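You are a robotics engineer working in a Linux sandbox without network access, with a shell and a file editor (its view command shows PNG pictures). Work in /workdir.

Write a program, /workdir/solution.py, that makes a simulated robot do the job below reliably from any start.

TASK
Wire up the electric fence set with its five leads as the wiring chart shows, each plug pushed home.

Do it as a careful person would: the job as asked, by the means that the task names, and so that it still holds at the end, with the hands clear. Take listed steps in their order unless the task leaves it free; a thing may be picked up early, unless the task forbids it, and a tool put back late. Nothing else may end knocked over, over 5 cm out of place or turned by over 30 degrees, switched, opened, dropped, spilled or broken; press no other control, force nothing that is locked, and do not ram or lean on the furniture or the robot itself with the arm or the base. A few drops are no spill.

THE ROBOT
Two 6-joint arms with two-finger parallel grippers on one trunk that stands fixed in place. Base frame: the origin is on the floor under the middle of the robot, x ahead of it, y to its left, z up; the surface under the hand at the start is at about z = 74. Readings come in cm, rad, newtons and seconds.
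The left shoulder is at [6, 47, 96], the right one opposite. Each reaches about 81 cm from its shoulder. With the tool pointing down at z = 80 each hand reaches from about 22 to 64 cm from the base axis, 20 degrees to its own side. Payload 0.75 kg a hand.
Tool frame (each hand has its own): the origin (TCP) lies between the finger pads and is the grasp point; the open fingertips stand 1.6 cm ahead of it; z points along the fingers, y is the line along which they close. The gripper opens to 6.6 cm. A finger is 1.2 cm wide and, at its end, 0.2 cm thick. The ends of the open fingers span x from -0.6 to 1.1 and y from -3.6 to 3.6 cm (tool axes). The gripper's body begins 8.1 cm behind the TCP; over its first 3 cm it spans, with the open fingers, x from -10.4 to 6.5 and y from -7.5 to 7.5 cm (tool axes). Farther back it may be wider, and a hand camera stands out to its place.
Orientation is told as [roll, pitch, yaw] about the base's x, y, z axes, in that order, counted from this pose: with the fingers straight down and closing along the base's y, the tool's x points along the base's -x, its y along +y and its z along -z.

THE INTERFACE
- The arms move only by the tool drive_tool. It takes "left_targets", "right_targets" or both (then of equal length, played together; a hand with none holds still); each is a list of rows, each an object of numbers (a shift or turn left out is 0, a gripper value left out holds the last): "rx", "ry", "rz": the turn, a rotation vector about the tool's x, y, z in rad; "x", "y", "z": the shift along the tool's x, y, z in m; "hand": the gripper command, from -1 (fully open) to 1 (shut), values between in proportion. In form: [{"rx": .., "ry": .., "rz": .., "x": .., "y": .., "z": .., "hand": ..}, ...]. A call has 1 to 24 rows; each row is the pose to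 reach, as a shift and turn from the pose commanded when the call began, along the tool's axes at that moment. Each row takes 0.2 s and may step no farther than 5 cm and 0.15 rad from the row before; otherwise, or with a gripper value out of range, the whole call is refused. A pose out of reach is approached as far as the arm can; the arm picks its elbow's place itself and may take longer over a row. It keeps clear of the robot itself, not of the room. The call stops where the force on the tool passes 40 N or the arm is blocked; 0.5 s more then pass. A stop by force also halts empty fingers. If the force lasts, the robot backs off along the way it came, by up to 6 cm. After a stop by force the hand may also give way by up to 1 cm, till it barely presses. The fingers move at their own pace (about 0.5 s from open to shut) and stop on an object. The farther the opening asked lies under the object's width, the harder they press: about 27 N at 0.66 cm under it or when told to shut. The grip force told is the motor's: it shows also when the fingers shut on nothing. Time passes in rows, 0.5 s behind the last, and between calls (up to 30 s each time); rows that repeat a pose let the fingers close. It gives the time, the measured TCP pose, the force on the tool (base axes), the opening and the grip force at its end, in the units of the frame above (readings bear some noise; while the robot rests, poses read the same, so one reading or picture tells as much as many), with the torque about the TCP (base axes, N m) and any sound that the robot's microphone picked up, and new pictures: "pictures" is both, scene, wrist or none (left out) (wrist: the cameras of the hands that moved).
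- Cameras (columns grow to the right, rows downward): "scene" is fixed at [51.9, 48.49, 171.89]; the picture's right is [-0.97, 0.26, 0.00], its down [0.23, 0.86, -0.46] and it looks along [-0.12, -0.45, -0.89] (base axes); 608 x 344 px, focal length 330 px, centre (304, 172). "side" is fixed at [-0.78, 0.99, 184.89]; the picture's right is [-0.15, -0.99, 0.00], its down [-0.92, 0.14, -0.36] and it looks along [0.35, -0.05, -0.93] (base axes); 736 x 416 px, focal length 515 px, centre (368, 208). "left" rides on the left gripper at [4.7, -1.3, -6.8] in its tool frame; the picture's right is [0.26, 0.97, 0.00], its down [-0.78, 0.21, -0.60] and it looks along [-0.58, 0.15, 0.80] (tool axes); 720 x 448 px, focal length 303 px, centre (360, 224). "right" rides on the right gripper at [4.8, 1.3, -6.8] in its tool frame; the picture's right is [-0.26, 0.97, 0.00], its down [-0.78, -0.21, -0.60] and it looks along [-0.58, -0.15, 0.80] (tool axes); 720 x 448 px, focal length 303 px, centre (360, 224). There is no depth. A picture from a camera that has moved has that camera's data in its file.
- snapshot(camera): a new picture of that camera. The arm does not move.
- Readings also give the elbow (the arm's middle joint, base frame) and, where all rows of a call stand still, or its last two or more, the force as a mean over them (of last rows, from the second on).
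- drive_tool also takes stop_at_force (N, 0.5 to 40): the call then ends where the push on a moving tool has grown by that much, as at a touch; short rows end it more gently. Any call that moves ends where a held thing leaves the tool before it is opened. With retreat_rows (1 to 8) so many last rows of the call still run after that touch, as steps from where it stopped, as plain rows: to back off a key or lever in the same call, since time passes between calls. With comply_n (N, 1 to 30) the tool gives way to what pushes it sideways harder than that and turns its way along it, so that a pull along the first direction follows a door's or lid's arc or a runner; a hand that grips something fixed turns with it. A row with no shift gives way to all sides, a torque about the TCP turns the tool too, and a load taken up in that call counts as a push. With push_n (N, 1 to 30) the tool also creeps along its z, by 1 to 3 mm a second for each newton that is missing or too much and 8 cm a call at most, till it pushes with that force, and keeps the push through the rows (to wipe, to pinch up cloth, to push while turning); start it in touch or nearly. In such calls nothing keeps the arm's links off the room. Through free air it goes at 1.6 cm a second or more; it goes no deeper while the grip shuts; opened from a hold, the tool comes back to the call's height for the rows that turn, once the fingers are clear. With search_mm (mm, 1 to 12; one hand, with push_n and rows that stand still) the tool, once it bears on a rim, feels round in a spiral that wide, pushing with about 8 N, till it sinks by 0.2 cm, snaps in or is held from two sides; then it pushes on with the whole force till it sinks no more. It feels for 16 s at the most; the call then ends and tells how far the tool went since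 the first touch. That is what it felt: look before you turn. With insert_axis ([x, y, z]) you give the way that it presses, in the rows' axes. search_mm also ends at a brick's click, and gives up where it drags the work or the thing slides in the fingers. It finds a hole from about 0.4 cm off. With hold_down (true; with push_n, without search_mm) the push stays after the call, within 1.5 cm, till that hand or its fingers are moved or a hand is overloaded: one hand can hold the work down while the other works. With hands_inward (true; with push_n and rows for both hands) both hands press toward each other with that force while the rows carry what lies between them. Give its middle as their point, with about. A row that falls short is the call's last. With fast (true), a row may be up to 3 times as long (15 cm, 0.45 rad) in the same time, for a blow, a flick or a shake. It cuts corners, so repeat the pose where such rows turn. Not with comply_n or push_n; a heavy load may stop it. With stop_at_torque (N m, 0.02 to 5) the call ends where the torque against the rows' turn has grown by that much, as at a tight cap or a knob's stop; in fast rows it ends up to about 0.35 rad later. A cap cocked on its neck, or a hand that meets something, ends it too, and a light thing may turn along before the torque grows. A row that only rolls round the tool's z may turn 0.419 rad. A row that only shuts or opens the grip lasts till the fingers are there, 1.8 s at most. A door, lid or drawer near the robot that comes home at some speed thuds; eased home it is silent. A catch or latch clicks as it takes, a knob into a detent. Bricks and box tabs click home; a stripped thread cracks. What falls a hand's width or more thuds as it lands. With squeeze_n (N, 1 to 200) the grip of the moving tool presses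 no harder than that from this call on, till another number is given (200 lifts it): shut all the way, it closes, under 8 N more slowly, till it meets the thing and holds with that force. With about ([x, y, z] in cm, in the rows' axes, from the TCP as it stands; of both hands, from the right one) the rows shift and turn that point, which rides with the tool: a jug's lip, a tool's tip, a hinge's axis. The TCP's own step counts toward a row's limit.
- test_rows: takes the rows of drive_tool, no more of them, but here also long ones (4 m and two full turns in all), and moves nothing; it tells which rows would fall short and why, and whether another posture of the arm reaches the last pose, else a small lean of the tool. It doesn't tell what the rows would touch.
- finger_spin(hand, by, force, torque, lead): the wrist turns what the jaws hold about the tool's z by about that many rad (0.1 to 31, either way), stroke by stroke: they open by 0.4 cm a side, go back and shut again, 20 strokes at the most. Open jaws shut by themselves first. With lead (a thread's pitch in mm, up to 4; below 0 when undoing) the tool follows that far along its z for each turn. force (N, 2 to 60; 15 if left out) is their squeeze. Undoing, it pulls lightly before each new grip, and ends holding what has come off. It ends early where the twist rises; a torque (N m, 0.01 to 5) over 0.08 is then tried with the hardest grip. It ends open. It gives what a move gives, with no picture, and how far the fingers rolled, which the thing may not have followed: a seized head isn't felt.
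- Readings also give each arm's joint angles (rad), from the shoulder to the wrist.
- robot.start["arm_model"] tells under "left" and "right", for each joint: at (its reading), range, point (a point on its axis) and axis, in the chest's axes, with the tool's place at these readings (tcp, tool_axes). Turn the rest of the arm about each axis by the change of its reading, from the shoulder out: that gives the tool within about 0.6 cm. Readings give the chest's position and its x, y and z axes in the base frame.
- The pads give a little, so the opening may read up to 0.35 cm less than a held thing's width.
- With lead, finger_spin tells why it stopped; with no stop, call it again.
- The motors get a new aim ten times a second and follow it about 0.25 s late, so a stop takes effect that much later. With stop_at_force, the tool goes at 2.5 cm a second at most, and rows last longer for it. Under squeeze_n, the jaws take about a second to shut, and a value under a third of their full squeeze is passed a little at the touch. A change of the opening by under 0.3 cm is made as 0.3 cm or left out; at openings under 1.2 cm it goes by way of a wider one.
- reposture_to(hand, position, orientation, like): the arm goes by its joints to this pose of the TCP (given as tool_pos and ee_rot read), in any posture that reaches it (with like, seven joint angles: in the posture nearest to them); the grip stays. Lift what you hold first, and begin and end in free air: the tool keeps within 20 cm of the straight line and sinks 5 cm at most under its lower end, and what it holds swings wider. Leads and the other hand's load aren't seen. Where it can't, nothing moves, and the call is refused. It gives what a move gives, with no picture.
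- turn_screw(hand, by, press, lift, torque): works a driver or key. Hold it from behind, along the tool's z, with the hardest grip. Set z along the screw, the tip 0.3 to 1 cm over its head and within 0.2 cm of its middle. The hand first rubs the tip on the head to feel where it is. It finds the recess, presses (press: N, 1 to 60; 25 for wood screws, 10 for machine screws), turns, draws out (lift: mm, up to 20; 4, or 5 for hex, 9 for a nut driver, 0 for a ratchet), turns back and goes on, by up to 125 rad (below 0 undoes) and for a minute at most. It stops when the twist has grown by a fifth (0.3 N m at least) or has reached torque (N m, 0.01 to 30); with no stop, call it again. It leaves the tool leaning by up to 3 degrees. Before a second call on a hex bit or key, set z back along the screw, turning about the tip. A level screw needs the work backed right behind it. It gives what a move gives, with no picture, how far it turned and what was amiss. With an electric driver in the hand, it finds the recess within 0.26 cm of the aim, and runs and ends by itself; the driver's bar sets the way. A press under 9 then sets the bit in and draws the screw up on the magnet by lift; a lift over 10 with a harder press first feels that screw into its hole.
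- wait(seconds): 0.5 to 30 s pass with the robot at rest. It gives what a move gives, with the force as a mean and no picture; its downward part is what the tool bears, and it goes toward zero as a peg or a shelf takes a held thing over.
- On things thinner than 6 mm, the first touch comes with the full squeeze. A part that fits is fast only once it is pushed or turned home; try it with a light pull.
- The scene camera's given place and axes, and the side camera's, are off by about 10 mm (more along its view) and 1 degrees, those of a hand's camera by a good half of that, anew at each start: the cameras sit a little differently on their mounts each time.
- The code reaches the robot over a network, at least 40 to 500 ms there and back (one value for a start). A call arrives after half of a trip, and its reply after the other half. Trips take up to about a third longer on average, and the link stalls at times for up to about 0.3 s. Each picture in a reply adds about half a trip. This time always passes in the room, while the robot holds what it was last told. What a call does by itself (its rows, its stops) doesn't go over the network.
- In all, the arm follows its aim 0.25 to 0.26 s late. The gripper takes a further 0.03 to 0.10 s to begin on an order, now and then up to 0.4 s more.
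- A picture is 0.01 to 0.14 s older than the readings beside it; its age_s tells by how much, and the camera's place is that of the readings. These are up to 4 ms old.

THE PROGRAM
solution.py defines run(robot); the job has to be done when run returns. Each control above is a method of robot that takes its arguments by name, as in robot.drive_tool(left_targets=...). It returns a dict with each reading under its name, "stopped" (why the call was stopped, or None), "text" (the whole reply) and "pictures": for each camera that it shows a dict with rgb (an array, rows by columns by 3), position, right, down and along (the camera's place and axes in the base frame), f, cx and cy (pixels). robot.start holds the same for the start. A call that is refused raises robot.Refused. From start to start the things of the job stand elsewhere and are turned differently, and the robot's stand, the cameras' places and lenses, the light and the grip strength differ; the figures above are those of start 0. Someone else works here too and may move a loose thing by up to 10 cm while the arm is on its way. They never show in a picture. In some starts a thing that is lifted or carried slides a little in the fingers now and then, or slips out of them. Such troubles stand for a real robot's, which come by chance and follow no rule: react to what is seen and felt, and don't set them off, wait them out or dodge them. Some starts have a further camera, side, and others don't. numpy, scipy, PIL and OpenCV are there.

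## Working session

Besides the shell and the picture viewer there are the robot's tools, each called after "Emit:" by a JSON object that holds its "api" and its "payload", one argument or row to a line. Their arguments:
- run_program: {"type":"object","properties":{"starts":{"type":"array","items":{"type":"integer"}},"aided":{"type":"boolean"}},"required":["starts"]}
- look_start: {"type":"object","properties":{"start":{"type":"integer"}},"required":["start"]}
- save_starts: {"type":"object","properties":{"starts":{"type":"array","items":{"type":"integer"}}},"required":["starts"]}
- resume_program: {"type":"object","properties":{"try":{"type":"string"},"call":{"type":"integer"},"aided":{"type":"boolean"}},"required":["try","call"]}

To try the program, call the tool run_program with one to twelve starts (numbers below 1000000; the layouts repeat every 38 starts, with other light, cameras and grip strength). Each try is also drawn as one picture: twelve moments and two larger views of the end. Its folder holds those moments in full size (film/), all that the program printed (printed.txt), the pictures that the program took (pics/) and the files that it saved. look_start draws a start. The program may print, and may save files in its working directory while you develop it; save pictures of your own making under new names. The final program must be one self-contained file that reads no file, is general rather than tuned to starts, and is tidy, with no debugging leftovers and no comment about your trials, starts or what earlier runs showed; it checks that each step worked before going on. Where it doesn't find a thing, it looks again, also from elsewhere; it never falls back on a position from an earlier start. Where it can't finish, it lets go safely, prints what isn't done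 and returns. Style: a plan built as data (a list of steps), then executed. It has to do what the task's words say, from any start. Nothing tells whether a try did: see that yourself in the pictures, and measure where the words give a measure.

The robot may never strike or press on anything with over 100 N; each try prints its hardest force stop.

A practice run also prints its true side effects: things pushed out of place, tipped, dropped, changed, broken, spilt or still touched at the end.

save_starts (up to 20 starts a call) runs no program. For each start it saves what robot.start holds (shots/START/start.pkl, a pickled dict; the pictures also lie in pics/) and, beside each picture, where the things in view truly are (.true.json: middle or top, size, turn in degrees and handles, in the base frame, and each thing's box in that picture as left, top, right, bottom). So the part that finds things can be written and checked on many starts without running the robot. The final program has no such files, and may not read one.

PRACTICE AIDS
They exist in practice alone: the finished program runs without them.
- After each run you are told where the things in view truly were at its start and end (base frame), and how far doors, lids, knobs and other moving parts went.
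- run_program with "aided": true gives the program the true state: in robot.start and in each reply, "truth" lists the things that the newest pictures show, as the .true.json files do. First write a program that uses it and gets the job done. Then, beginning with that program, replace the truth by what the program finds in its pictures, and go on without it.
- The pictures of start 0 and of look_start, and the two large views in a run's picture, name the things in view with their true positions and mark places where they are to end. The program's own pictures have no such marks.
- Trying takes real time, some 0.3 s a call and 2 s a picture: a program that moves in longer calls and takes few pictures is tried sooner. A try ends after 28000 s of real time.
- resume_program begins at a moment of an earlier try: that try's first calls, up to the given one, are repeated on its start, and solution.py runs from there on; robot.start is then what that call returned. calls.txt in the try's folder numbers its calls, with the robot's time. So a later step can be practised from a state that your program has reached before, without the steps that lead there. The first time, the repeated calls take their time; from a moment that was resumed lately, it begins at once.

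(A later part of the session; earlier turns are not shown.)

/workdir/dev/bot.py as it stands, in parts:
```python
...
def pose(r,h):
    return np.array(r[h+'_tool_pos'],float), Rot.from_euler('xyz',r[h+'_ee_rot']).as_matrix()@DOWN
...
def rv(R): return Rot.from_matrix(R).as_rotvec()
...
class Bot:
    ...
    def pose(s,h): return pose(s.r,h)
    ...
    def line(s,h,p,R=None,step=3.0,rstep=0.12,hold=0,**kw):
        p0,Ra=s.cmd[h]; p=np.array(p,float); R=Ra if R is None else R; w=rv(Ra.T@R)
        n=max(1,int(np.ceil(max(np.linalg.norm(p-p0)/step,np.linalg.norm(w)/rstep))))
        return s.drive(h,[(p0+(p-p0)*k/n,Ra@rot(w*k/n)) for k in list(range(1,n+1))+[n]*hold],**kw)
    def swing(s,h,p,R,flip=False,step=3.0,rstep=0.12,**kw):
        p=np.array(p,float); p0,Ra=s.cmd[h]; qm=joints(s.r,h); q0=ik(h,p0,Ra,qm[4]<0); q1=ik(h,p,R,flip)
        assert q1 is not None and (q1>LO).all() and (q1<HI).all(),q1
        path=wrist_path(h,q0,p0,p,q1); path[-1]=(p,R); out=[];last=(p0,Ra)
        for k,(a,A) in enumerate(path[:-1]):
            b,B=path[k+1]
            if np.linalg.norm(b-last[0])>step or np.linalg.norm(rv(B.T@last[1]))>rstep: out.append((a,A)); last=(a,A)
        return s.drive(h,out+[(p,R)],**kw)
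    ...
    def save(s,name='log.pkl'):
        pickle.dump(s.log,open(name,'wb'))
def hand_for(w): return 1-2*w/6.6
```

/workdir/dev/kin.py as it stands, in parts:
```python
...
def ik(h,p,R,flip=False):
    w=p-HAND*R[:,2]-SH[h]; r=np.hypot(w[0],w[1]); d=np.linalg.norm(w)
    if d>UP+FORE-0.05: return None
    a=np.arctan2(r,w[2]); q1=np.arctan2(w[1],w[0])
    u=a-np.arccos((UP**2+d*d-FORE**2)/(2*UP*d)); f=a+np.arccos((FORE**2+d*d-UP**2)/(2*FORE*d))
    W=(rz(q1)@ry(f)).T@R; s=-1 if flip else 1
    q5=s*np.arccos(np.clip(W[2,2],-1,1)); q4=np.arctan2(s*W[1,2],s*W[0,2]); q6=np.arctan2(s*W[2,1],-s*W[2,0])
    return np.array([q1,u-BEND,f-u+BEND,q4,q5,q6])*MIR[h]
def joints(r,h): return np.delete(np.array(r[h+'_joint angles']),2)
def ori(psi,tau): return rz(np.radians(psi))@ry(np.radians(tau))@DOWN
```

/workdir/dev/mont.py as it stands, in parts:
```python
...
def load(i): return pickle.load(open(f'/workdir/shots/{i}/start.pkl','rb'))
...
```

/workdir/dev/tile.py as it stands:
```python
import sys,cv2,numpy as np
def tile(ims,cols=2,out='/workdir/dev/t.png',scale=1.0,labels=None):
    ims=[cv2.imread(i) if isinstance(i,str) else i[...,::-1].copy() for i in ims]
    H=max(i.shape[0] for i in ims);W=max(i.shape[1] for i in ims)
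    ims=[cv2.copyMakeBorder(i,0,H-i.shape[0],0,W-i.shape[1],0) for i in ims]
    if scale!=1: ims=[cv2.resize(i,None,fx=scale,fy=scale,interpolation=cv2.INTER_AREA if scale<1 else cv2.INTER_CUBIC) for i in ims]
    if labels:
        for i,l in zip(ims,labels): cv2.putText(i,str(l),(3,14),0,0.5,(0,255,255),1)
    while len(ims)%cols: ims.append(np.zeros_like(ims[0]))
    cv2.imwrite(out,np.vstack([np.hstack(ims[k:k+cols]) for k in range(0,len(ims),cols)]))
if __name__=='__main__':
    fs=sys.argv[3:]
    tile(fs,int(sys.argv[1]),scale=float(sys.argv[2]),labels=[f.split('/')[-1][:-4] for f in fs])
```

Emit:
{"api": "resume_program", "payload": {
  "try": "005_start0",
  "call": 16,
  "aided": true
}}

```text
start 0: the program ran to its end; ended at 48 s after 6 calls; force stops 0; side effects: none; picture: runs/006_start0/film.png
truly, at the start (base frame, cm): yellow lead middle [39.0, 19.0, 74.3]; yellow jack plug middle [41.3, 36.5, 74.7], turned 172.0 degrees; yellow jack plug middle [36.7, 1.5, 74.7], turned 172.0 degrees; blue lead middle [43.2, 21.0, 74.3]; blue jack plug middle [45.6, 38.7, 74.7], turned 174.0 degrees; blue jack plug middle [42.0, 3.4, 74.7], turned 174.0 degrees; black lead middle [29.2, -7.1, 74.3]; black jack plug middle [29.1, 7.1, 74.7], turned -180.0 degrees; black jack plug middle [29.3, -21.3, 74.7], turned -180.0 degrees; red lead middle [25.7, -21.3, 74.3]; red jack plug middle [22.8, -3.8, 74.7], turned -171.0 degrees; red jack plug middle [28.6, -38.7, 74.7], turned -171.0 degrees; green lead middle [42.4, -37.1, 74.3]; green jack plug middle [42.1, -19.4, 74.7], turned -179.0 degrees; green jack plug middle [42.7, -54.8, 74.7], turned -179.0 degrees; wiring chart middle [75.1, -20.2, 87.4], turned -91.0 degrees
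truly, at the end (base frame, cm): yellow lead middle [47.3, 17.9, 82.7]; yellow jack plug middle [50.6, 27.3, 82.9], turned -92.0 degrees; yellow jack plug middle [38.1, 6.7, 74.7], turned 119.0 degrees; blue lead middle [43.2, 21.0, 74.3]; blue jack plug middle [45.6, 38.7, 74.7], turned 174.0 degrees; blue jack plug middle [42.0, 3.4, 74.7], turned 174.0 degrees; black lead middle [29.2, -7.1, 74.3]; black jack plug middle [29.1, 7.1, 74.7], turned -180.0 degrees; black jack plug middle [29.3, -21.3, 74.7], turned -180.0 degrees; red lead middle [25.7, -21.3, 74.3]; red jack plug middle [22.8, -3.8, 74.7], turned -171.0 degrees; red jack plug middle [28.6, -38.7, 74.7], turned -171.0 degrees; green lead middle [42.4, -37.1, 74.3]; green jack plug middle [42.1, -19.4, 74.7], turned -179.0 degrees; green jack plug middle [42.7, -54.8, 74.7], turned -179.0 degrees; wiring chart middle [75.1, -20.2, 87.4], turned -91.0 degrees
.2, 0.0, 3.1] w=1.28 g=26.5 q=[ 0.64  0.47  2.15 -2.12  0.65  2.6 ] stop=stopped in row 2 (left hand): it sank and bears again, or is held from two sides; the commanded pose is now the measured one
      ['the left tool went since the first touch: [0.45, -0.16, -0.95]', 'stopped in row 2 (left hand): it sank and bears again, or is held from two sides; the commanded pose is now the measured one']
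   T {'name': 'yellow jack plug', 'centre': [51.1, 27.3, 82.8], 'yaw': -80.0, 'tilt': 23, 'foot_top_z': [79.4, 86.2]}
   T {'name': 'yellow jack plug', 'centre': [38.5, 7.1, 74.7], 'yaw': 126.0, 'tilt': 82, 'foot_top_z': [73.4, 76.1]}
t: 44.7
left_tool_pos: [49.88, 27.18, 83.18]
left_ee_rot: [0.021, -1.006, -0.003]
left_wrist_force: [-3.2, 0.0, 3.1]
left_mean force: [-0.72, 0.01, 9.99]
left_ft_torque: [0.02, 0.03, 0.05]
left_gripper_width: 1.28
left_finger_force: 26.5
left_joint angles: [0.642, 0.473, 0.0, 2.154, -2.115, 0.653, 2.604]
left_elbow: [21.19, 35.6, 120.0]
right_tool_pos: [37.0, -25.72, 102.85]
right_ee_rot: [-0.004, 0.011, 0.0]
right_wrist_force: [0.3, -0.2, -0.2]
right_mean force: [-0.11, 0.04, 0.01]
right_ft_torque: [-0.01, -0.02, -0.05]
right_gripper_width: 6.59
right_finger_force: 0.1
right_joint angles: [0.6, 0.066, 0.0, 1.595, 0.003, 1.492, 0.599]
right_elbow: [12.51, -42.5, 125.5]
left joints allow a turn about the tool's z of: [5.585, -0.349]
the left tool went since the first touch: [0.45, -0.16, -0.95]
chest position: [-0.04, 0.01, 96.0]
chest axes: [[1.0, 0.0, 0.0002], [0.0, 1.0, 0.0], [-0.0002, 0.0, 1.0]]
stopped in row 2 (left hand): it sank and bears again, or is held from two sides; the commanded pose is now the measured one
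[4] t=46.6 real=5.1 left n=3 cmd=[49.88 27.18 83.18] err=[-0.01  0.   -0.01] rot=[0. 0. 0.] F=[-0.1, -0.1, 0.2] w=2.98 g=0.1 q=[ 0.64  0.47  2.15 -2.12  0.65  2.6 ] stop=None
   T {'name': 'yellow jack plug', 'centre': [50.6, 27.3, 82.9], 'yaw': -92.0, 'tilt': 13, 'foot_top_z': [79.4, 86.3]}
   T {'name': 'yellow jack plug', 'centre': [38.1, 6.7, 74.7], 'yaw': 119.0, 'tilt': 82, 'foot_top_z': [73.4, 76.1]}
[5] t=47.9 real=3.6 left n=3 cmd=[43.88 27.18 85.18] err=[ 0.1   0.1  -0.76] rot=[ 0.57  0.8  -0.05] F=[3.8, -3.5, -4.3] w=2.98 g=0.0 q=[ 0.76  0.35  2.33 -2.02  0.72  2.61] stop=None
   T {'name': 'yellow jack plug', 'centre': [50.6, 27.3, 82.9], 'yaw': -92.0, 'tilt': 13, 'foot_top_z': [79.4, 86.3]}
   T {'name': 'yellow jack plug', 'centre': [38.1, 6.7, 74.7], 'yaw': 119.0, 'tilt': 82, 'foot_top_z': [73.4, 76.1]}
```

```bash
cd /workdir/runs/006_start0; head -8 printed.txt | cut -c1-220; cd pics; ls *.png | tr '\n' ' '; L=($(ls *_left.png)); python3 /workdir/dev/tile.py 2 1 ${L[@]: -5} $(ls *side.png | tail -1)
```

```text
[1] t=28.8 real=5.5 left n=4 cmd=[49.11 27.62 85.55] err=[ 0.25 -0.25  0.69] rot=[-0.61 -0.58  0.08] F=[2.6, 0.0, 2.6] w=1.26 g=27.1 q=[ 0.63  0.35  2.17 -2.01  0.56  2.47] stop=None
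   T {'name': 'yellow jack plug', 'centre': [50.8, 27.6, 85.5], 'yaw': -78.0, 'tilt': 1, 'foot_top_z': [82.2, 88.8]}
   T {'name': 'yellow jack plug', 'centre': [39.6, 8.3, 74.9], 'yaw': 91.0, 'tilt': 79, 'foot_top_z': [73.5, 76.3]}
[2] t=29.9 real=4.1 left n=2 cmd=[49.11 27.62 84.95] err=[ 0.21 -0.28  0.67] rot=[-0.58 -0.52  0.07] F=[1.7, 0.6, 1.7] w=1.26 g=27.1 q=[ 0.63  0.37  2.18 -2.03  0.56  2.5 ] stop=None
   T {'name': 'yellow jack plug', 'centre': [50.7, 27.6, 84.9], 'yaw': -78.0, 'tilt': 1, 'foot_top_z': [81.6, 88.2]}
   T {'name': 'yellow jack plug', 'centre': [39.6, 8.3, 74.8], 'yaw': 93.0, 'tilt': 80, 'foot_top_z': [73.5, 76.1]}
[3] t=44.7 real=42.1 left n=2 cmd=[49.11 27.62 84.95] err=[ 0.77 -0.44 -1.77] rot=[ 0.66 -2.64  0.83] F=[-3.2, 0.0, 3.1] w=1.28 g=26.5 q=[ 0.64  0.47  2.15 -2.12  0.65  2.6 ] stop=stopped in row 2 (left hand): it sank an
      ['the left tool went since the first touch: [0.45, -0.16, -0.95]', 'stopped in row 2 (left hand): it sank and bears again, or is held from two sides; the commanded pose is now the measured one']
021_left.png 021_scene.png 022_left.png 023_left.png 024_left.png 026_left.png 027_left.png 027_scene.png 028_side.png 
```

View /workdir/dev/t.png

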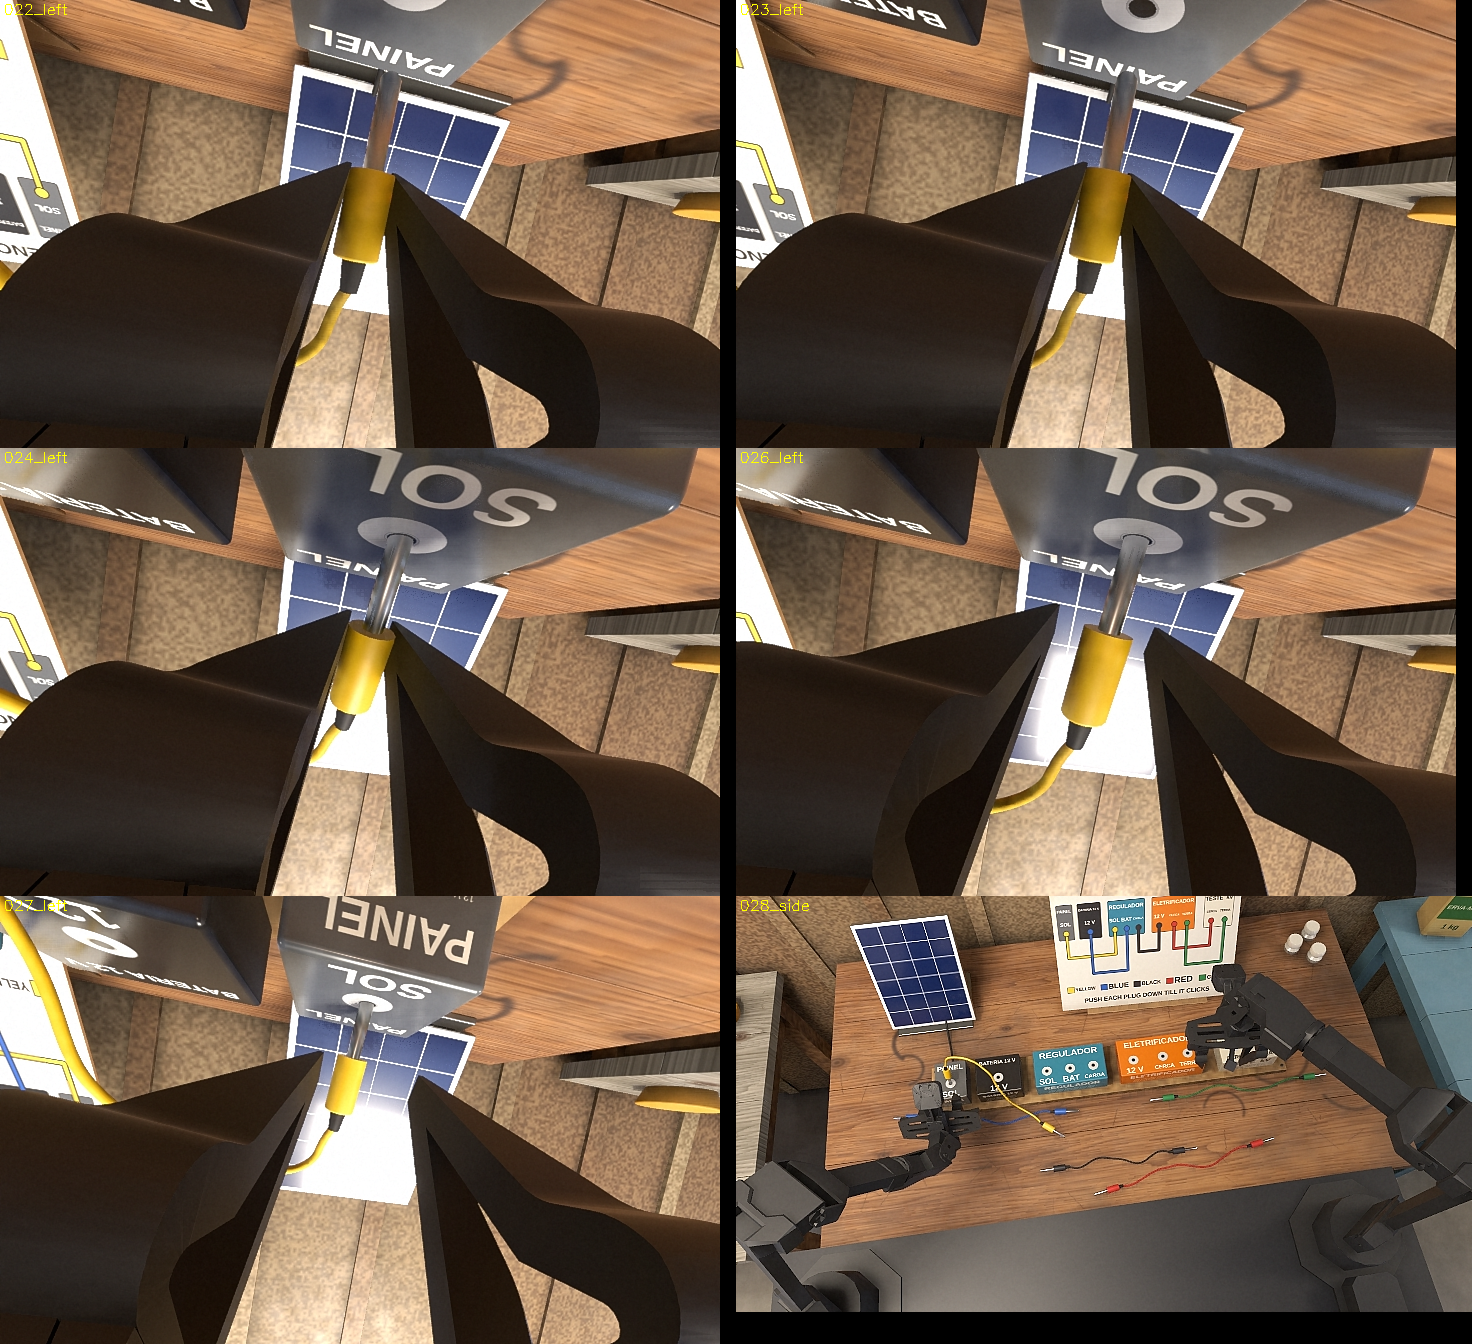

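```bash
cd /workdir; cat > dev/a3.py <<'E'
import sys; sys.path.insert(0,'/workdir/dev')
from bot import *
np.set_printoptions(precision=1,suppress=True,linewidth=170,formatter={'float':lambda x:'%7.1f'%x})
last=None
for f in sys.argv[1:]:
  for h,r,c in pickle.load(open(f'runs/{f}/log.pkl','rb')):
    if c is None: continue
    fl=joints(r,h)[4]<0
    qm=ik(h,*pose(r,h),fl); qc=ik(h,*c,fl)
    if last is not None: print('dq',1000*(qm-last),' cmd-meas',1000*(qc-qm))
    last=qm
E
python3 dev/a3.py 005_start0 006_start0
```

```text
dq [   -2.4   158.1    19.8   -43.6  -150.1    98.7]  cmd-meas [   -1.0    22.1     1.0   -17.1     5.9    12.4]
dq [    0.2    27.7     0.6   -17.1    -2.3    17.2]  cmd-meas [   -2.3    17.2     0.6   -16.8    14.4     7.6]
dq [    0.1     0.9     0.2    -3.2     6.1     1.3]  cmd-meas [   -3.6    10.7     1.0   -13.5    16.3     1.5]
dq [   -0.2    32.3     0.1    -9.3   -16.8    17.6]  cmd-meas [   -3.4    17.2    -3.5   -14.8     5.4     6.8]
dq [    0.1    13.1    -0.8    -3.9   -10.0     8.3]  cmd-meas [   -3.4    17.2    -4.8   -14.4     6.5     6.1]
dq [   -0.4    12.6    -0.2    -2.6    -9.0     5.7]  cmd-meas [   -3.1    17.8    -6.8   -15.4     6.7     7.8]
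dq [    0.6    12.3     0.0    -5.8    -8.5     9.0]  cmd-meas [   -3.7    18.8    -9.4   -13.3     6.7     6.3]
dq [    1.1     5.3    -0.2    -4.7    -3.6    12.4]  cmd-meas [   -4.8    26.9   -12.0   -12.3     1.8     1.4]
dq [    0.8     3.9    -4.3    -2.0     2.6    10.4]  cmd-meas [   -5.5    36.5   -10.8   -14.0    -9.1    -1.6]
dq [   -2.3     5.5   -12.2   -13.2    -4.6    -2.0]  cmd-meas [   -3.2    31.0     1.3    -0.8    -4.5     0.4]
dq [    1.4  -192.0    10.6    74.9   177.3  -152.4]  cmd-meas [   -4.6   -25.4     0.9   -10.5    11.9    -0.8]
dq [  167.3  -299.2   435.4  -919.5  -499.3  2434.9]  cmd-meas [   -1.9   -17.9     7.7   -14.0     5.0    10.2]
dq [  -35.2   -54.9    48.4  -243.6  -128.4   626.8]  cmd-meas [   -0.8   -16.4     4.2    -1.2     6.8    -5.1]
dq [ -120.6   132.5  -147.5  -121.7   -76.2    37.8]  cmd-meas [   -3.4    18.0   -13.1    -7.6     7.5    -4.0]
dq [   -3.2    19.3   -12.5   -12.6     1.2     4.3]  cmd-meas [   -3.6    16.7   -13.8    -2.0    13.8   -12.9]
dq [    6.3    70.5     3.9  -126.4    41.6   154.3]  cmd-meas [   -1.3    11.4     8.6   -11.1     3.0     8.6]
dq [    1.3    17.6     1.0   -23.6     8.0    29.2]  cmd-meas [   -2.6    11.7     8.0   -13.4     3.1    10.3]
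dq [   12.3   101.6   -21.8   -87.2    87.9   107.9]  cmd-meas [  -14.9   -90.0    29.8    73.8   -84.8   -97.7]
dq [    0.2     0.2     0.3    -0.3     0.3     0.6]  cmd-meas [   -0.2    -0.2    -0.3     0.3    -0.3    -0.6]
dq [  117.5  -124.0   172.5   101.0    62.0     3.3]  cmd-meas [    6.1   -21.4     6.9     5.2     5.9    -0.2]
```

```bash
cd /workdir; cat > solution.py <<'E'
import sys; sys.path.insert(0,'/workdir/dev')
from bot import *
def both(b,targets,hand=None,pics='wrist'):
    n=1
    for h,(p,R) in targets.items():
        p0,Ra=b.cmd[h]; n=max(n,int(np.ceil(max(np.linalg.norm(np.array(p)-p0)/4.5,np.linalg.norm(rv(Ra.T@R))/0.14))))
    kw={}
    for h,(p,R) in targets.items():
        p0,Ra=b.cmd[h]; rows=[]
        for k in range(1,n+1):
            row=dict(zip(['x','y','z','rx','ry','rz'],map(float,np.r_[Ra.T@(np.array(p)-p0)/100,rv(Ra.T@R)]*k/n)))
            if hand is not None: row['hand']=hand
            rows.append(row)
        kw[h+'_targets']=rows; b.cmd[h]=(np.array(p,float),R)
    r=b.robot.drive_tool(**kw,pictures=pics); b.r=r; b.log.append(('both',r,dict(b.cmd)))
    if 'reach' in r['text'] or r['stopped']: print(r['text'])
def probe(b,h,p,R):
    p0,Ra=b.cmd[h]; row=dict(zip(['x','y','z','rx','ry','rz'],map(float,np.r_[Ra.T@(np.array(p)-p0)/100,rv(Ra.T@R)])))
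    r=b.robot.test_rows(**{h+'_targets':[row]}); print(h,p,{k:v for k,v in r.items() if k not in('truth','pictures')})
def run(robot):
    b=Bot(robot); t0=time.time()
    first=abs(robot.start['left_tool_pos'][0]-29.0)<0.01
    if first:
        for x in (24,22,20,18):
            for tau in (35,20,0):
                print(tau,end=' ');probe(b,'left',[x,10,75.7],ori(-90,tau))
    w=hand_for(1.3)
    for x,y,z,tau,psi in [(30,22,108,10,0),(42,16,106,0,0),(46,28,100,5,0)]:
        both(b,{'left':([x,y+2,z],ori(-15+psi,tau)),'right':([x,-y-10,z],ori(15-psi,tau))},hand=w)
    # oblique views of the row
    b.line('right',[30,-40,105],ori(0,0))
    b.swing('left',[40,22,91],ori(-10,-50),flip=True,step=4.5,rstep=0.14,pics='wrist')
    b.line('left',[42,22,87],ori(-10,-55),pics='wrist')
    b.line('left',[42,4,87],ori(-10,-55),pics='wrist')
    b.line('left',[44,0,86],ori(-25,-62),pics='wrist')
    b.swing('left',[35,5,88],ori(90,25),flip=False,step=4.5,rstep=0.14,pics='wrist')
    b.swing('left',[35,30,88],ori(-90,25),flip=False,step=4.5,rstep=0.14,pics='wrist')
    b.swing('right',[40,-36,91],ori(0,-50),flip=True,step=4.5,rstep=0.14,pics='wrist')
    b.line('right',[43,-38,86],ori(0,-58),pics='wrist')
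    b.line('right',[43,-20,86],ori(10,-58),pics='wrist')
    b.swing('right',[33,-20,88],ori(-90,25),flip=False,step=4.5,rstep=0.14,pics='wrist')
    b.swing('right',[35,-48,88],ori(90,25),flip=False,step=4.5,rstep=0.14,pics='wrist')
    b.log.insert(0,('start',robot.start,None))
    b.save(); print('real',time.time()-t0, time.strftime('%X'))
E
```

```text
(no output)
```

Emit:
{"api": "run_program", "payload": {
  "starts": [0,2,7,8],
  "aided": true
}}

```text
start 0: the program ran to its end; ended at 46 s after 29 calls; force stops 0; side effects: none; picture: runs/007_start0/film.png
truly, at the start (base frame, cm): yellow lead middle [39.0, 19.0, 74.3]; yellow jack plug middle [41.3, 36.5, 74.7], turned 172.0 degrees; yellow jack plug middle [36.7, 1.5, 74.7], turned 172.0 degrees; blue lead middle [43.2, 21.0, 74.3]; blue jack plug middle [45.6, 38.7, 74.7], turned 174.0 degrees; blue jack plug middle [42.0, 3.4, 74.7], turned 174.0 degrees; black lead middle [29.2, -7.1, 74.3]; black jack plug middle [29.1, 7.1, 74.7], turned -180.0 degrees; black jack plug middle [29.3, -21.3, 74.7], turned -180.0 degrees; red lead middle [25.7, -21.3, 74.3]; red jack plug middle [22.8, -3.8, 74.7], turned -171.0 degrees; red jack plug middle [28.6, -38.7, 74.7], turned -171.0 degrees; green lead middle [42.4, -37.1, 74.3]; green jack plug middle [42.1, -19.4, 74.7], turned -179.0 degrees; green jack plug middle [42.7, -54.8, 74.7], turned -179.0 degrees; wiring chart middle [75.1, -20.2, 87.4], turned -91.0 degrees
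truly, at the end (base frame, cm): yellow lead middle [39.0, 19.0, 74.3]; yellow jack plug middle [41.3, 36.5, 74.7], turned 172.0 degrees; yellow jack plug middle [36.7, 1.5, 74.7], turned 172.0 degrees; blue lead middle [43.2, 21.0, 74.3]; blue jack plug middle [45.6, 38.7, 74.7], turned 174.0 degrees; blue jack plug middle [42.0, 3.4, 74.7], turned 174.0 degrees; black lead middle [29.2, -7.1, 74.3]; black jack plug middle [29.1, 7.1, 74.7], turned -180.0 degrees; black jack plug middle [29.3, -21.3, 74.7], turned -180.0 degrees; red lead middle [25.7, -21.3, 74.3]; red jack plug middle [22.8, -3.8, 74.7], turned -171.0 degrees; red jack plug middle [28.6, -38.7, 74.7], turned -171.0 degrees; green lead middle [42.4, -37.1, 74.3]; green jack plug middle [42.1, -19.4, 74.7], turned -179.0 degrees; green jack plug middle [42.7, -54.8, 74.7], turned -179.0 degrees
[ 30. -40. 105.] err=[ 0.44  0.08 -0.15] rot=[0.17 0.23 0.11] F=[5.3, 0.3, 1.3] w=1.34 g=0.0 q=[ 0.28 -0.34  1.96  0.01  1.52  0.28] stop=None
[5] t=11.3 real=4.9 left n=12 cmd=[40. 22. 91.] err=[-0.2   0.22  0.3 ] rot=[-1.36  0.14 -0.1 ] F=[-2.7, 4.7, 0.1] w=1.32 g=0.1 q=[ 0.86  0.06  2.31  1.6  -0.49 -1.11] stop=None
[6] t=12.4 real=2.6 left n=2 cmd=[42. 22. 87.] err=[-0.11 -0.26  0.66] rot=[-1.55  0.06  0.11] F=[-0.1, 0.8, 1.5] w=1.32 g=0.1 q=[ 0.84  0.23  2.31  1.16 -0.57 -0.65] stop=None
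[7] t=14.3 real=2.9 left n=6 cmd=[42.  4. 87.] err=[0.03 0.22 0.44] rot=[-0.52  0.08  0.02] F=[-2.3, 5.5, 1.7] w=1.32 g=0.1 q=[ 1.11  0.58  1.68  1.77 -0.73 -1.18] stop=None
[8] t=15.8 real=2.5 left n=3 cmd=[44.  0. 86.] err=[-0.19  0.07  0.54] rot=[-0.22 -0.02  0.12] F=[-3.9, 6.3, 2.7] w=1.32 g=0.1 q=[ 1.07  0.65  1.66  1.32 -0.57 -0.94] stop=None
[9] t=20.6 real=6.1 left n=20 cmd=[35.  5. 88.] err=[-0.16  0.33 -0.85] rot=[0.42 0.83 0.14] F=[-1.3, 2.9, -2.8] w=1.32 g=0.0 q=[0.85 0.45 1.65 0.42 0.76 2.16] stop=None
[10] t=26.1 real=5.8 left n=24 cmd=[35. 25. 88.] err=[-0.09 -0.3  -0.67] rot=[-0.39  0.83  0.14] F=[4.8, -4.8, -2.7] w=1.32 g=0.0 q=[ 0.74  0.29  1.85 -0.17  1.17 -0.13] stop=None
[11] t=27.9 real=3.8 left n=6 cmd=[35. 30. 88.] err=[ 0.04 -0.39 -0.31] rot=[-0.82  0.21  0.37] F=[3.9, -3.9, -1.4] w=1.32 g=0.1 q=[ 0.72  0.29  1.89 -0.33  1.27 -0.7 ] stop=None
[12] t=30.8 real=4.8 right n=11 cmd=[ 40. -36.  91.] err=[-0.18 -0.12  0.23] rot=[ 0.81 -0.2  -0.06] F=[-3.8, -3.1, 0.9] w=1.34 g=0.0 q=[ 0.53 -0.15  2.57  1.36 -0.39 -0.98] stop=None
[13] t=32.3 real=2.7 right n=3 cmd=[ 43. -38.  86.] err=[0.27 0.29 0.58] rot=[ 0.69 -0.68  0.03] F=[1.2, 1.4, 2.8] w=1.34 g=0.1 q=[ 0.42  0.16  2.59  0.58 -0.68 -0.24] stop=None
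[14] t=34.2 real=3.1 right n=6 cmd=[ 43. -20.  86.] err=[ 0.06 -0.36  0.4 ] rot=[ 0.12 -0.37 -0.33] F=[-2.8, -3.3, 1.5] w=1.34 g=0.1 q=[ 0.86  0.34  2.25  1.1  -0.66 -0.58] stop=None
[15] t=38.9 real=6.1 right n=20 cmd=[ 33. -20.  88.] err=[-0.12 -0.02  0.11] rot=[ 0.1  -0.36  0.45] F=[-3.7, -2.1, -0.5] w=1.34 g=0.0 q=[0.6  0.11 2.14 0.57 0.7  1.76] stop=None
[16] t=44.5 real=5.4 right n=24 cmd=[ 34.6 -42.4  88. ] err=[ 0.22  0.33 -0.1 ] rot=[ 0.69 -0.21 -0.31] F=[4.0, 1.6, -1.6] w=1.34 g=0.0 q=[ 0.32  0.01  2.23 -0.27  0.96 -0.46] stop=None
[17] t=46.3 real=3.3 right n=6 cmd=[ 35. -48.  88.] err=[0.18 0.4  0.29] rot=[ 1.1  -1.   -0.05] F=[-0.6, -0.9, 2.4] w=1.34 g=0.1 q=[ 0.26  0.03  2.24 -0.48  1.02 -1.03] stop=None
real 73.31685733795166 14:16:54

start 2: the program ran to its end; ended at 43 s after 17 calls; force stops 0; side effects: none; picture: runs/007_start2/film.png
truly, at the start (base frame, cm): yellow lead middle [39.6, 14.6, 74.3]; yellow jack plug middle [41.6, 32.2, 74.7], turned 174.0 degrees; yellow jack plug middle [37.7, -3.0, 74.7], turned 174.0 degrees; blue lead middle [32.7, 16.7, 74.3]; blue jack plug middle [31.5, 34.3, 74.7], turned -176.0 degrees; blue jack plug middle [33.9, -1.0, 74.7], turned -176.0 degrees; black lead middle [25.4, -16.5, 74.3]; black jack plug middle [22.8, -2.6, 74.7], turned -169.0 degrees; black jack plug middle [28.1, -30.5, 74.7], turned -169.0 degrees; red lead middle [29.0, -31.9, 74.3]; red jack plug middle [30.9, -14.3, 74.7], turned 174.0 degrees; red jack plug middle [27.1, -49.5, 74.7], turned 174.0 degrees; green lead middle [42.4, -23.1, 74.3]; green jack plug middle [42.4, -5.5, 74.7], turned -180.0 degrees; green jack plug middle [42.4, -40.8, 74.7], turned -180.0 degrees
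truly, at the end (base frame, cm): yellow lead middle [39.6, 14.6, 74.3]; yellow jack plug middle [41.6, 32.2, 74.7], turned 174.0 degrees; yellow jack plug middle [37.7, -3.0, 74.7], turned 174.0 degrees; blue lead middle [32.7, 16.7, 74.3]; blue jack plug middle [31.5, 34.3, 74.7], turned -176.0 degrees; blue jack plug middle [33.9, -1.0, 74.7], turned -176.0 degrees; black lead middle [25.4, -16.5, 74.3]; black jack plug middle [22.8, -2.6, 74.7], turned -169.0 degrees; black jack plug middle [28.1, -30.5, 74.7], turned -169.0 degrees; red lead middle [29.0, -31.9, 74.3]; red jack plug middle [30.9, -14.3, 74.7], turned 174.0 degrees; red jack plug middle [27.1, -49.5, 74.7], turned 174.0 degrees; green lead middle [42.4, -23.1, 74.3]; green jack plug middle [42.4, -5.5, 74.7], turned -180.0 degrees; green jack plug middle [42.4, -40.8, 74.7], turned -180.0 degrees
. -40. 105.] err=[ 0.33  0.13 -0.15] rot=[ 0.4   0.34 -0.  ] F=[5.2, 0.9, 1.9] w=1.26 g=0.0 q=[ 0.28 -0.34  1.96  0.01  1.53  0.28] stop=None
[5] t=9.5 real=5.7 left n=12 cmd=[40. 22. 91.] err=[-0.19  0.05  0.32] rot=[-0.96  0.08  0.09] F=[-1.7, 4.8, 1.4] w=1.26 g=0.0 q=[ 0.87  0.07  2.3   1.62 -0.5  -1.13] stop=None
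[6] t=10.7 real=2.7 left n=2 cmd=[42. 22. 87.] err=[ 0.11 -0.49  0.82] rot=[-1.5  -0.29 -0.09] F=[0.3, -1.2, 2.9] w=1.26 g=0.1 q=[ 0.84  0.24  2.3   1.16 -0.57 -0.66] stop=None
[7] t=12.4 real=3.1 left n=6 cmd=[42.  4. 87.] err=[ 0.26 -0.01  0.41] rot=[-0.58 -0.08 -0.08] F=[-2.6, 6.3, 1.1] w=1.26 g=0.1 q=[ 1.1   0.58  1.67  1.77 -0.73 -1.18] stop=None
[8] t=13.6 real=2.9 left n=3 cmd=[44.  0. 86.] err=[-0.1   0.16  0.49] rot=[-0.29  0.01  0.49] F=[-4.1, 4.9, 1.2] w=1.26 g=0.0 q=[ 1.06  0.66  1.66  1.32 -0.57 -0.93] stop=None
[9] t=18.2 real=5.2 left n=20 cmd=[35.  5. 88.] err=[-0.06  0.34 -0.69] rot=[0.19 0.73 0.19] F=[-2.0, 2.5, -2.9] w=1.26 g=0.1 q=[0.85 0.45 1.65 0.42 0.76 2.16] stop=None
[10] t=23.6 real=5.2 left n=24 cmd=[35. 25. 88.] err=[ 0.02 -0.18 -0.62] rot=[-0.38  0.63  0.28] F=[3.6, -4.3, -1.9] w=1.26 g=0.1 q=[ 0.74  0.29  1.85 -0.18  1.17 -0.13] stop=None
[11] t=25.4 real=2.9 left n=6 cmd=[35. 30. 88.] err=[-0.01 -0.35 -0.38] rot=[-0.82  0.1   0.32] F=[3.6, -3.3, -1.5] w=1.26 g=0.1 q=[ 0.72  0.28  1.9  -0.33  1.26 -0.7 ] stop=None
[12] t=28.3 real=4.1 right n=11 cmd=[ 40. -36.  91.] err=[-0.27 -0.17  0.23] rot=[ 0.66 -0.2   0.1 ] F=[-4.4, -3.4, 0.8] w=1.26 g=0.1 q=[ 0.53 -0.15  2.57  1.37 -0.4  -0.99] stop=None
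[13] t=29.6 real=2.4 right n=3 cmd=[ 43. -38.  86.] err=[0.23 0.2  0.73] rot=[ 0.69 -0.62  0.03] F=[-0.5, 1.6, 3.9] w=1.26 g=0.0 q=[ 0.42  0.15  2.59  0.59 -0.67 -0.24] stop=None
[14] t=31.3 real=3.3 right n=6 cmd=[ 43. -20.  86.] err=[-0.08 -0.43  0.54] rot=[ 0.04 -0.21 -0.37] F=[-3.4, -3.3, 0.8] w=1.26 g=0.0 q=[ 0.87  0.33  2.26  1.11 -0.66 -0.59] stop=None
[15] t=36.0 real=6.0 right n=20 cmd=[ 33. -20.  88.] err=[-0.25 -0.11 -0.1 ] rot=[ 0.1  -0.26  0.38] F=[-4.0, -1.4, -1.1] w=1.26 g=0.1 q=[0.6  0.12 2.15 0.57 0.7  1.75] stop=None
[16] t=41.4 real=4.7 right n=24 cmd=[ 34.6 -42.4  88. ] err=[ 0.2   0.33 -0.06] rot=[ 0.69 -0.21 -0.37] F=[2.1, 0.0, 0.3] w=1.26 g=0.2 q=[ 0.32  0.01  2.23 -0.27  0.96 -0.46] stop=None
[17] t=43.1 real=3.6 right n=6 cmd=[ 35. -48.  88.] err=[0.27 0.35 0.48] rot=[ 0.99 -1.2  -0.13] F=[-0.4, 0.9, 1.8] w=1.26 g=0.1 q=[ 0.25  0.03  2.24 -0.48  1.03 -1.03] stop=None
real 66.77065634727478 14:16:48

start 7: the program ran to its end; ended at 43 s after 17 calls; force stops 0; side effects: none; picture: runs/007_start7/film.png
truly, at the start (base frame, cm): yellow lead middle [51.5, 10.8, 74.3]; yellow jack plug middle [51.7, 28.5, 74.7], turned 179.0 degrees; yellow jack plug middle [51.2, -6.9, 74.7], turned 179.0 degrees; blue lead middle [44.8, 11.8, 74.3]; blue jack plug middle [46.7, 29.4, 74.7], turned 174.0 degrees; blue jack plug middle [42.8, -5.8, 74.7], turned 174.0 degrees; black lead middle [35.8, -20.8, 74.3]; black jack plug middle [37.2, -6.6, 74.7], turned 174.0 degrees; black jack plug middle [34.4, -34.9, 74.7], turned 174.0 degrees; red lead middle [40.5, -34.9, 74.3]; red jack plug middle [43.7, -17.4, 74.7], turned 170.0 degrees; red jack plug middle [37.3, -52.3, 74.7], turned 170.0 degrees; green lead middle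 [46.2, -39.2, 74.3]; green jack plug middle [50.4, -22.0, 74.7], turned 166.0 degrees; green jack plug middle [42.1, -56.4, 74.7], turned 166.0 degrees
truly, at the end (base frame, cm): yellow lead middle [51.5, 10.8, 74.3]; yellow jack plug middle [51.7, 28.5, 74.7], turned 179.0 degrees; yellow jack plug middle [51.2, -6.9, 74.7], turned 179.0 degrees; blue lead middle [44.8, 11.8, 74.3]; blue jack plug middle [46.7, 29.4, 74.7], turned 174.0 degrees; blue jack plug middle [42.8, -5.8, 74.7], turned 174.0 degrees; black lead middle [35.8, -20.8, 74.3]; black jack plug middle [37.2, -6.6, 74.7], turned 174.0 degrees; black jack plug middle [34.4, -34.9, 74.7], turned 174.0 degrees; red lead middle [40.5, -34.9, 74.3]; red jack plug middle [43.7, -17.4, 74.7], turned 170.0 degrees; red jack plug middle [37.3, -52.3, 74.7], turned 170.0 degrees; green lead middle [46.2, -39.2, 74.3]; green jack plug middle [50.4, -22.0, 74.7], turned 166.0 degrees; green jack plug middle [42.1, -56.4, 74.7], turned 166.0 degrees
ght n=6 cmd=[ 30. -40. 105.] err=[0.23 0.1  0.  ] rot=[ 0.17 -0.17  0.  ] F=[4.4, 1.3, 1.0] w=1.33 g=0.1 q=[ 0.28 -0.35  1.96  0.    1.53  0.28] stop=None
[5] t=9.3 real=5.6 left n=12 cmd=[40. 22. 91.] err=[-0.19  0.15  0.43] rot=[-0.95  0.14  0.04] F=[-1.7, 4.6, 1.2] w=1.3 g=0.0 q=[ 0.86  0.06  2.3   1.63 -0.5  -1.14] stop=None
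[6] t=10.4 real=2.5 left n=2 cmd=[42. 22. 87.] err=[-0.09 -0.51  0.77] rot=[-1.42 -0.18  0.  ] F=[0.8, -1.5, 2.8] w=1.3 g=0.1 q=[ 0.85  0.24  2.3   1.17 -0.58 -0.66] stop=None
[7] t=12.2 real=3.0 left n=6 cmd=[42.  4. 87.] err=[0.2  0.15 0.21] rot=[-0.48 -0.1   0.06] F=[-2.8, 5.3, 1.8] w=1.3 g=0.0 q=[ 1.1   0.59  1.68  1.76 -0.73 -1.17] stop=None
[8] t=13.4 real=3.1 left n=3 cmd=[44.  0. 86.] err=[-0.17  0.14  0.45] rot=[-0.24  0.24  0.21] F=[-2.6, 5.4, 2.8] w=1.3 g=0.0 q=[ 1.06  0.65  1.66  1.32 -0.56 -0.94] stop=None
[9] t=18.1 real=7.0 left n=20 cmd=[35.  5. 88.] err=[ 0.01  0.27 -0.79] rot=[0.53 0.37 0.13] F=[-2.0, 3.3, -1.9] w=1.3 g=0.1 q=[0.85 0.45 1.65 0.41 0.76 2.17] stop=None
[10] t=23.6 real=5.7 left n=24 cmd=[35. 25. 88.] err=[-0.07 -0.39 -0.56] rot=[-0.3   0.41  0.23] F=[5.1, -5.1, -1.9] w=1.3 g=0.0 q=[ 0.75  0.29  1.85 -0.18  1.17 -0.12] stop=None
[11] t=25.5 real=3.0 left n=6 cmd=[35. 30. 88.] err=[-0.2  -0.25 -0.46] rot=[-0.42  0.36  0.27] F=[2.3, -3.0, -2.4] w=1.3 g=0.1 q=[ 0.72  0.29  1.9  -0.33  1.27 -0.7 ] stop=None
[12] t=28.3 real=4.1 right n=11 cmd=[ 40. -36.  91.] err=[-0.23 -0.25  0.17] rot=[ 0.07 -0.08  0.09] F=[-3.4, -4.1, 0.5] w=1.33 g=0.1 q=[ 0.53 -0.15  2.57  1.37 -0.4  -1.  ] stop=None
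[13] t=29.7 real=2.3 right n=3 cmd=[ 43. -38.  86.] err=[0.35 0.16 0.58] rot=[ 0.48 -0.5   0.38] F=[1.6, 0.8, 3.3] w=1.33 g=0.0 q=[ 0.42  0.16  2.58  0.58 -0.67 -0.24] stop=None
[14] t=31.5 real=3.3 right n=6 cmd=[ 43. -20.  86.] err=[ 0.04 -0.79  0.46] rot=[-0.03 -0.51 -0.28] F=[-3.4, -4.7, 2.5] w=1.33 g=0.0 q=[ 0.85  0.33  2.27  1.08 -0.66 -0.57] stop=None
[15] t=36.2 real=4.8 right n=20 cmd=[ 33. -20.  88.] err=[-0.1  -0.08  0.13] rot=[-0.19 -0.83  0.23] F=[-4.5, -2.8, 0.3] w=1.33 g=0.0 q=[0.61 0.11 2.14 0.56 0.7  1.77] stop=None
[16] t=41.6 real=4.5 right n=24 cmd=[ 34.6 -42.4  88. ] err=[0.13 0.17 0.08] rot=[ 0.46 -0.04 -0.08] F=[-0.8, 0.6, -1.4] w=1.33 g=0.0 q=[ 0.32  0.    2.23 -0.28  0.97 -0.47] stop=None
[17] t=43.4 real=3.3 right n=6 cmd=[ 35. -48.  88.] err=[0.35 0.41 0.46] rot=[ 0.87 -1.2   0.04] F=[-0.5, 0.0, 1.2] w=1.33 g=0.1 q=[ 0.26  0.03  2.23 -0.49  1.03 -1.02] stop=None
real 66.84134912490845 14:16:48

start 8: the program ran to its end; ended at 53 s after 17 calls; force stops 0; side effects: none; picture: runs/007_start8/film.png
truly, at the start (base frame, cm): yellow lead middle [43.3, 19.9, 74.3]; yellow jack plug middle [44.9, 37.5, 74.7], turned 175.0 degrees; yellow jack plug middle [41.7, 2.3, 74.7], turned 175.0 degrees; blue lead middle [35.6, 19.5, 74.3]; blue jack plug middle [33.3, 37.1, 74.7], turned -173.0 degrees; blue jack plug middle [37.9, 2.0, 74.7], turned -173.0 degrees; black lead middle [30.2, -6.8, 74.3]; black jack plug middle [32.5, 7.2, 74.7], turned 171.0 degrees; black jack plug middle [27.9, -20.8, 74.7], turned 171.0 degrees; red lead middle [39.6, -25.4, 74.3]; red jack plug middle [39.4, -7.7, 74.7], turned -179.0 degrees; red jack plug middle [39.9, -43.1, 74.7], turned -179.0 degrees; green lead middle [44.9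, -26.3, 74.3]; green jack plug middle [46.4, -8.7, 74.7], turned 175.0 degrees; green jack plug middle [43.4, -43.9, 74.7], turned 175.0 degrees
truly, at the end (base frame, cm): yellow lead middle [43.3, 19.9, 74.3]; yellow jack plug middle [44.9, 37.5, 74.7], turned 175.0 degrees; yellow jack plug middle [41.7, 2.3, 74.7], turned 175.0 degrees; blue lead middle [35.6, 19.5, 74.3]; blue jack plug middle [33.3, 37.1, 74.7], turned -173.0 degrees; blue jack plug middle [37.9, 2.0, 74.7], turned -173.0 degrees; black lead middle [30.2, -6.8, 74.3]; black jack plug middle [32.5, 7.2, 74.7], turned 171.0 degrees; black jack plug middle [27.9, -20.8, 74.7], turned 171.0 degrees; red lead middle [39.6, -25.4, 74.3]; red jack plug middle [39.4, -7.7, 74.7], turned -179.0 degrees; red jack plug middle [39.9, -43.1, 74.7], turned -179.0 degrees; green lead middle [44.9, -26.3, 74.3]; green jack plug middle [46.4, -8.7, 74.7], turned 175.0 degrees; green jack plug middle [43.4, -43.9, 74.7], turned 175.0 degrees
 -40. 105.] err=[ 0.47  0.04 -0.02] rot=[ 0.57  0.57 -0.12] F=[3.8, 0.5, 2.6] w=1.31 g=0.0 q=[ 0.27 -0.34  1.96  0.01  1.53  0.27] stop=None
[5] t=12.3 real=5.0 left n=12 cmd=[40. 22. 91.] err=[-0.07 -0.04  0.43] rot=[-0.77  0.11 -0.32] F=[-2.8, 4.7, 1.0] w=1.31 g=0.0 q=[ 0.86  0.07  2.29  1.63 -0.5  -1.15] stop=None
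[6] t=13.9 real=3.1 left n=2 cmd=[42. 22. 87.] err=[ 0.28 -0.46  0.68] rot=[-1.12 -0.17  0.03] F=[-0.7, 0.6, 2.4] w=1.31 g=0.1 q=[ 0.84  0.24  2.29  1.17 -0.57 -0.67] stop=None
[7] t=16.3 real=3.7 left n=6 cmd=[42.  4. 87.] err=[0.17 0.05 0.51] rot=[-0.37 -0.23 -0.1 ] F=[-2.0, 5.2, 0.8] w=1.31 g=0.0 q=[ 1.11  0.58  1.67  1.77 -0.73 -1.18] stop=None
[8] t=18.2 real=2.6 left n=3 cmd=[44.  0. 86.] err=[-0.12  0.07  0.31] rot=[-0.09 -0.08  0.38] F=[-2.9, 5.1, 2.6] w=1.31 g=0.1 q=[ 1.07  0.66  1.65  1.32 -0.57 -0.94] stop=None
[9] t=23.5 real=6.2 left n=20 cmd=[35.  5. 88.] err=[-0.11  0.19 -0.94] rot=[0.82 0.52 0.06] F=[-1.1, 1.4, -3.2] w=1.31 g=0.1 q=[0.86 0.45 1.64 0.41 0.76 2.17] stop=None
[10] t=29.5 real=5.9 left n=24 cmd=[35. 25. 88.] err=[-0.1  -0.23 -0.79] rot=[-0.02  0.61  0.24] F=[4.6, -4.2, -1.1] w=1.31 g=0.2 q=[ 0.74  0.29  1.85 -0.18  1.17 -0.12] stop=None
[11] t=31.6 real=3.6 left n=6 cmd=[35. 30. 88.] err=[-0.07 -0.23 -0.58] rot=[-0.48  0.57  0.02] F=[3.8, -4.4, -2.2] w=1.31 g=0.1 q=[ 0.72  0.29  1.9  -0.33  1.26 -0.7 ] stop=None
[12] t=35.1 real=4.8 right n=11 cmd=[ 40. -36.  91.] err=[-0.23 -0.19  0.14] rot=[ 1.    0.2  -0.08] F=[-3.7, -3.4, 0.4] w=1.31 g=0.1 q=[ 0.52 -0.14  2.57  1.37 -0.39 -0.99] stop=None
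[13] t=37.0 real=2.9 right n=3 cmd=[ 43. -38.  86.] err=[0.15 0.41 0.59] rot=[ 1.06 -0.23  0.1 ] F=[1.5, 0.8, 3.6] w=1.31 g=0.1 q=[ 0.43  0.15  2.59  0.59 -0.66 -0.24] stop=None
[14] t=39.4 real=3.5 right n=6 cmd=[ 43. -20.  86.] err=[-0.05 -0.03  0.7 ] rot=[ 0.36  0.08 -0.19] F=[-2.5, -3.0, 1.4] w=1.31 g=0.1 q=[ 0.87  0.33  2.25  1.12 -0.65 -0.61] stop=None
[15] t=44.6 real=6.1 right n=20 cmd=[ 33. -20.  88.] err=[-0.36  0.05  0.24] rot=[ 0.61 -0.1   0.46] F=[-3.5, -3.2, -0.2] w=1.31 g=0.0 q=[0.6  0.11 2.15 0.58 0.71 1.75] stop=None
[16] t=50.6 real=6.9 right n=24 cmd=[ 34.6 -42.4  88. ] err=[-0.03  0.48 -0.21] rot=[ 1.2   0.19 -0.36] F=[3.5, 1.1, 0.0] w=1.31 g=0.1 q=[ 0.32  0.01  2.24 -0.26  0.96 -0.47] stop=None
[17] t=52.8 real=3.2 right n=6 cmd=[ 35. -48.  88.] err=[ 0.01  0.49 -0.05] rot=[ 1.28 -0.37 -0.22] F=[-1.1, -0.2, 1.4] w=1.31 g=0.0 q=[ 0.26  0.04  2.24 -0.48  1.02 -1.03] stop=None
real 76.08323335647583 14:16:57
```

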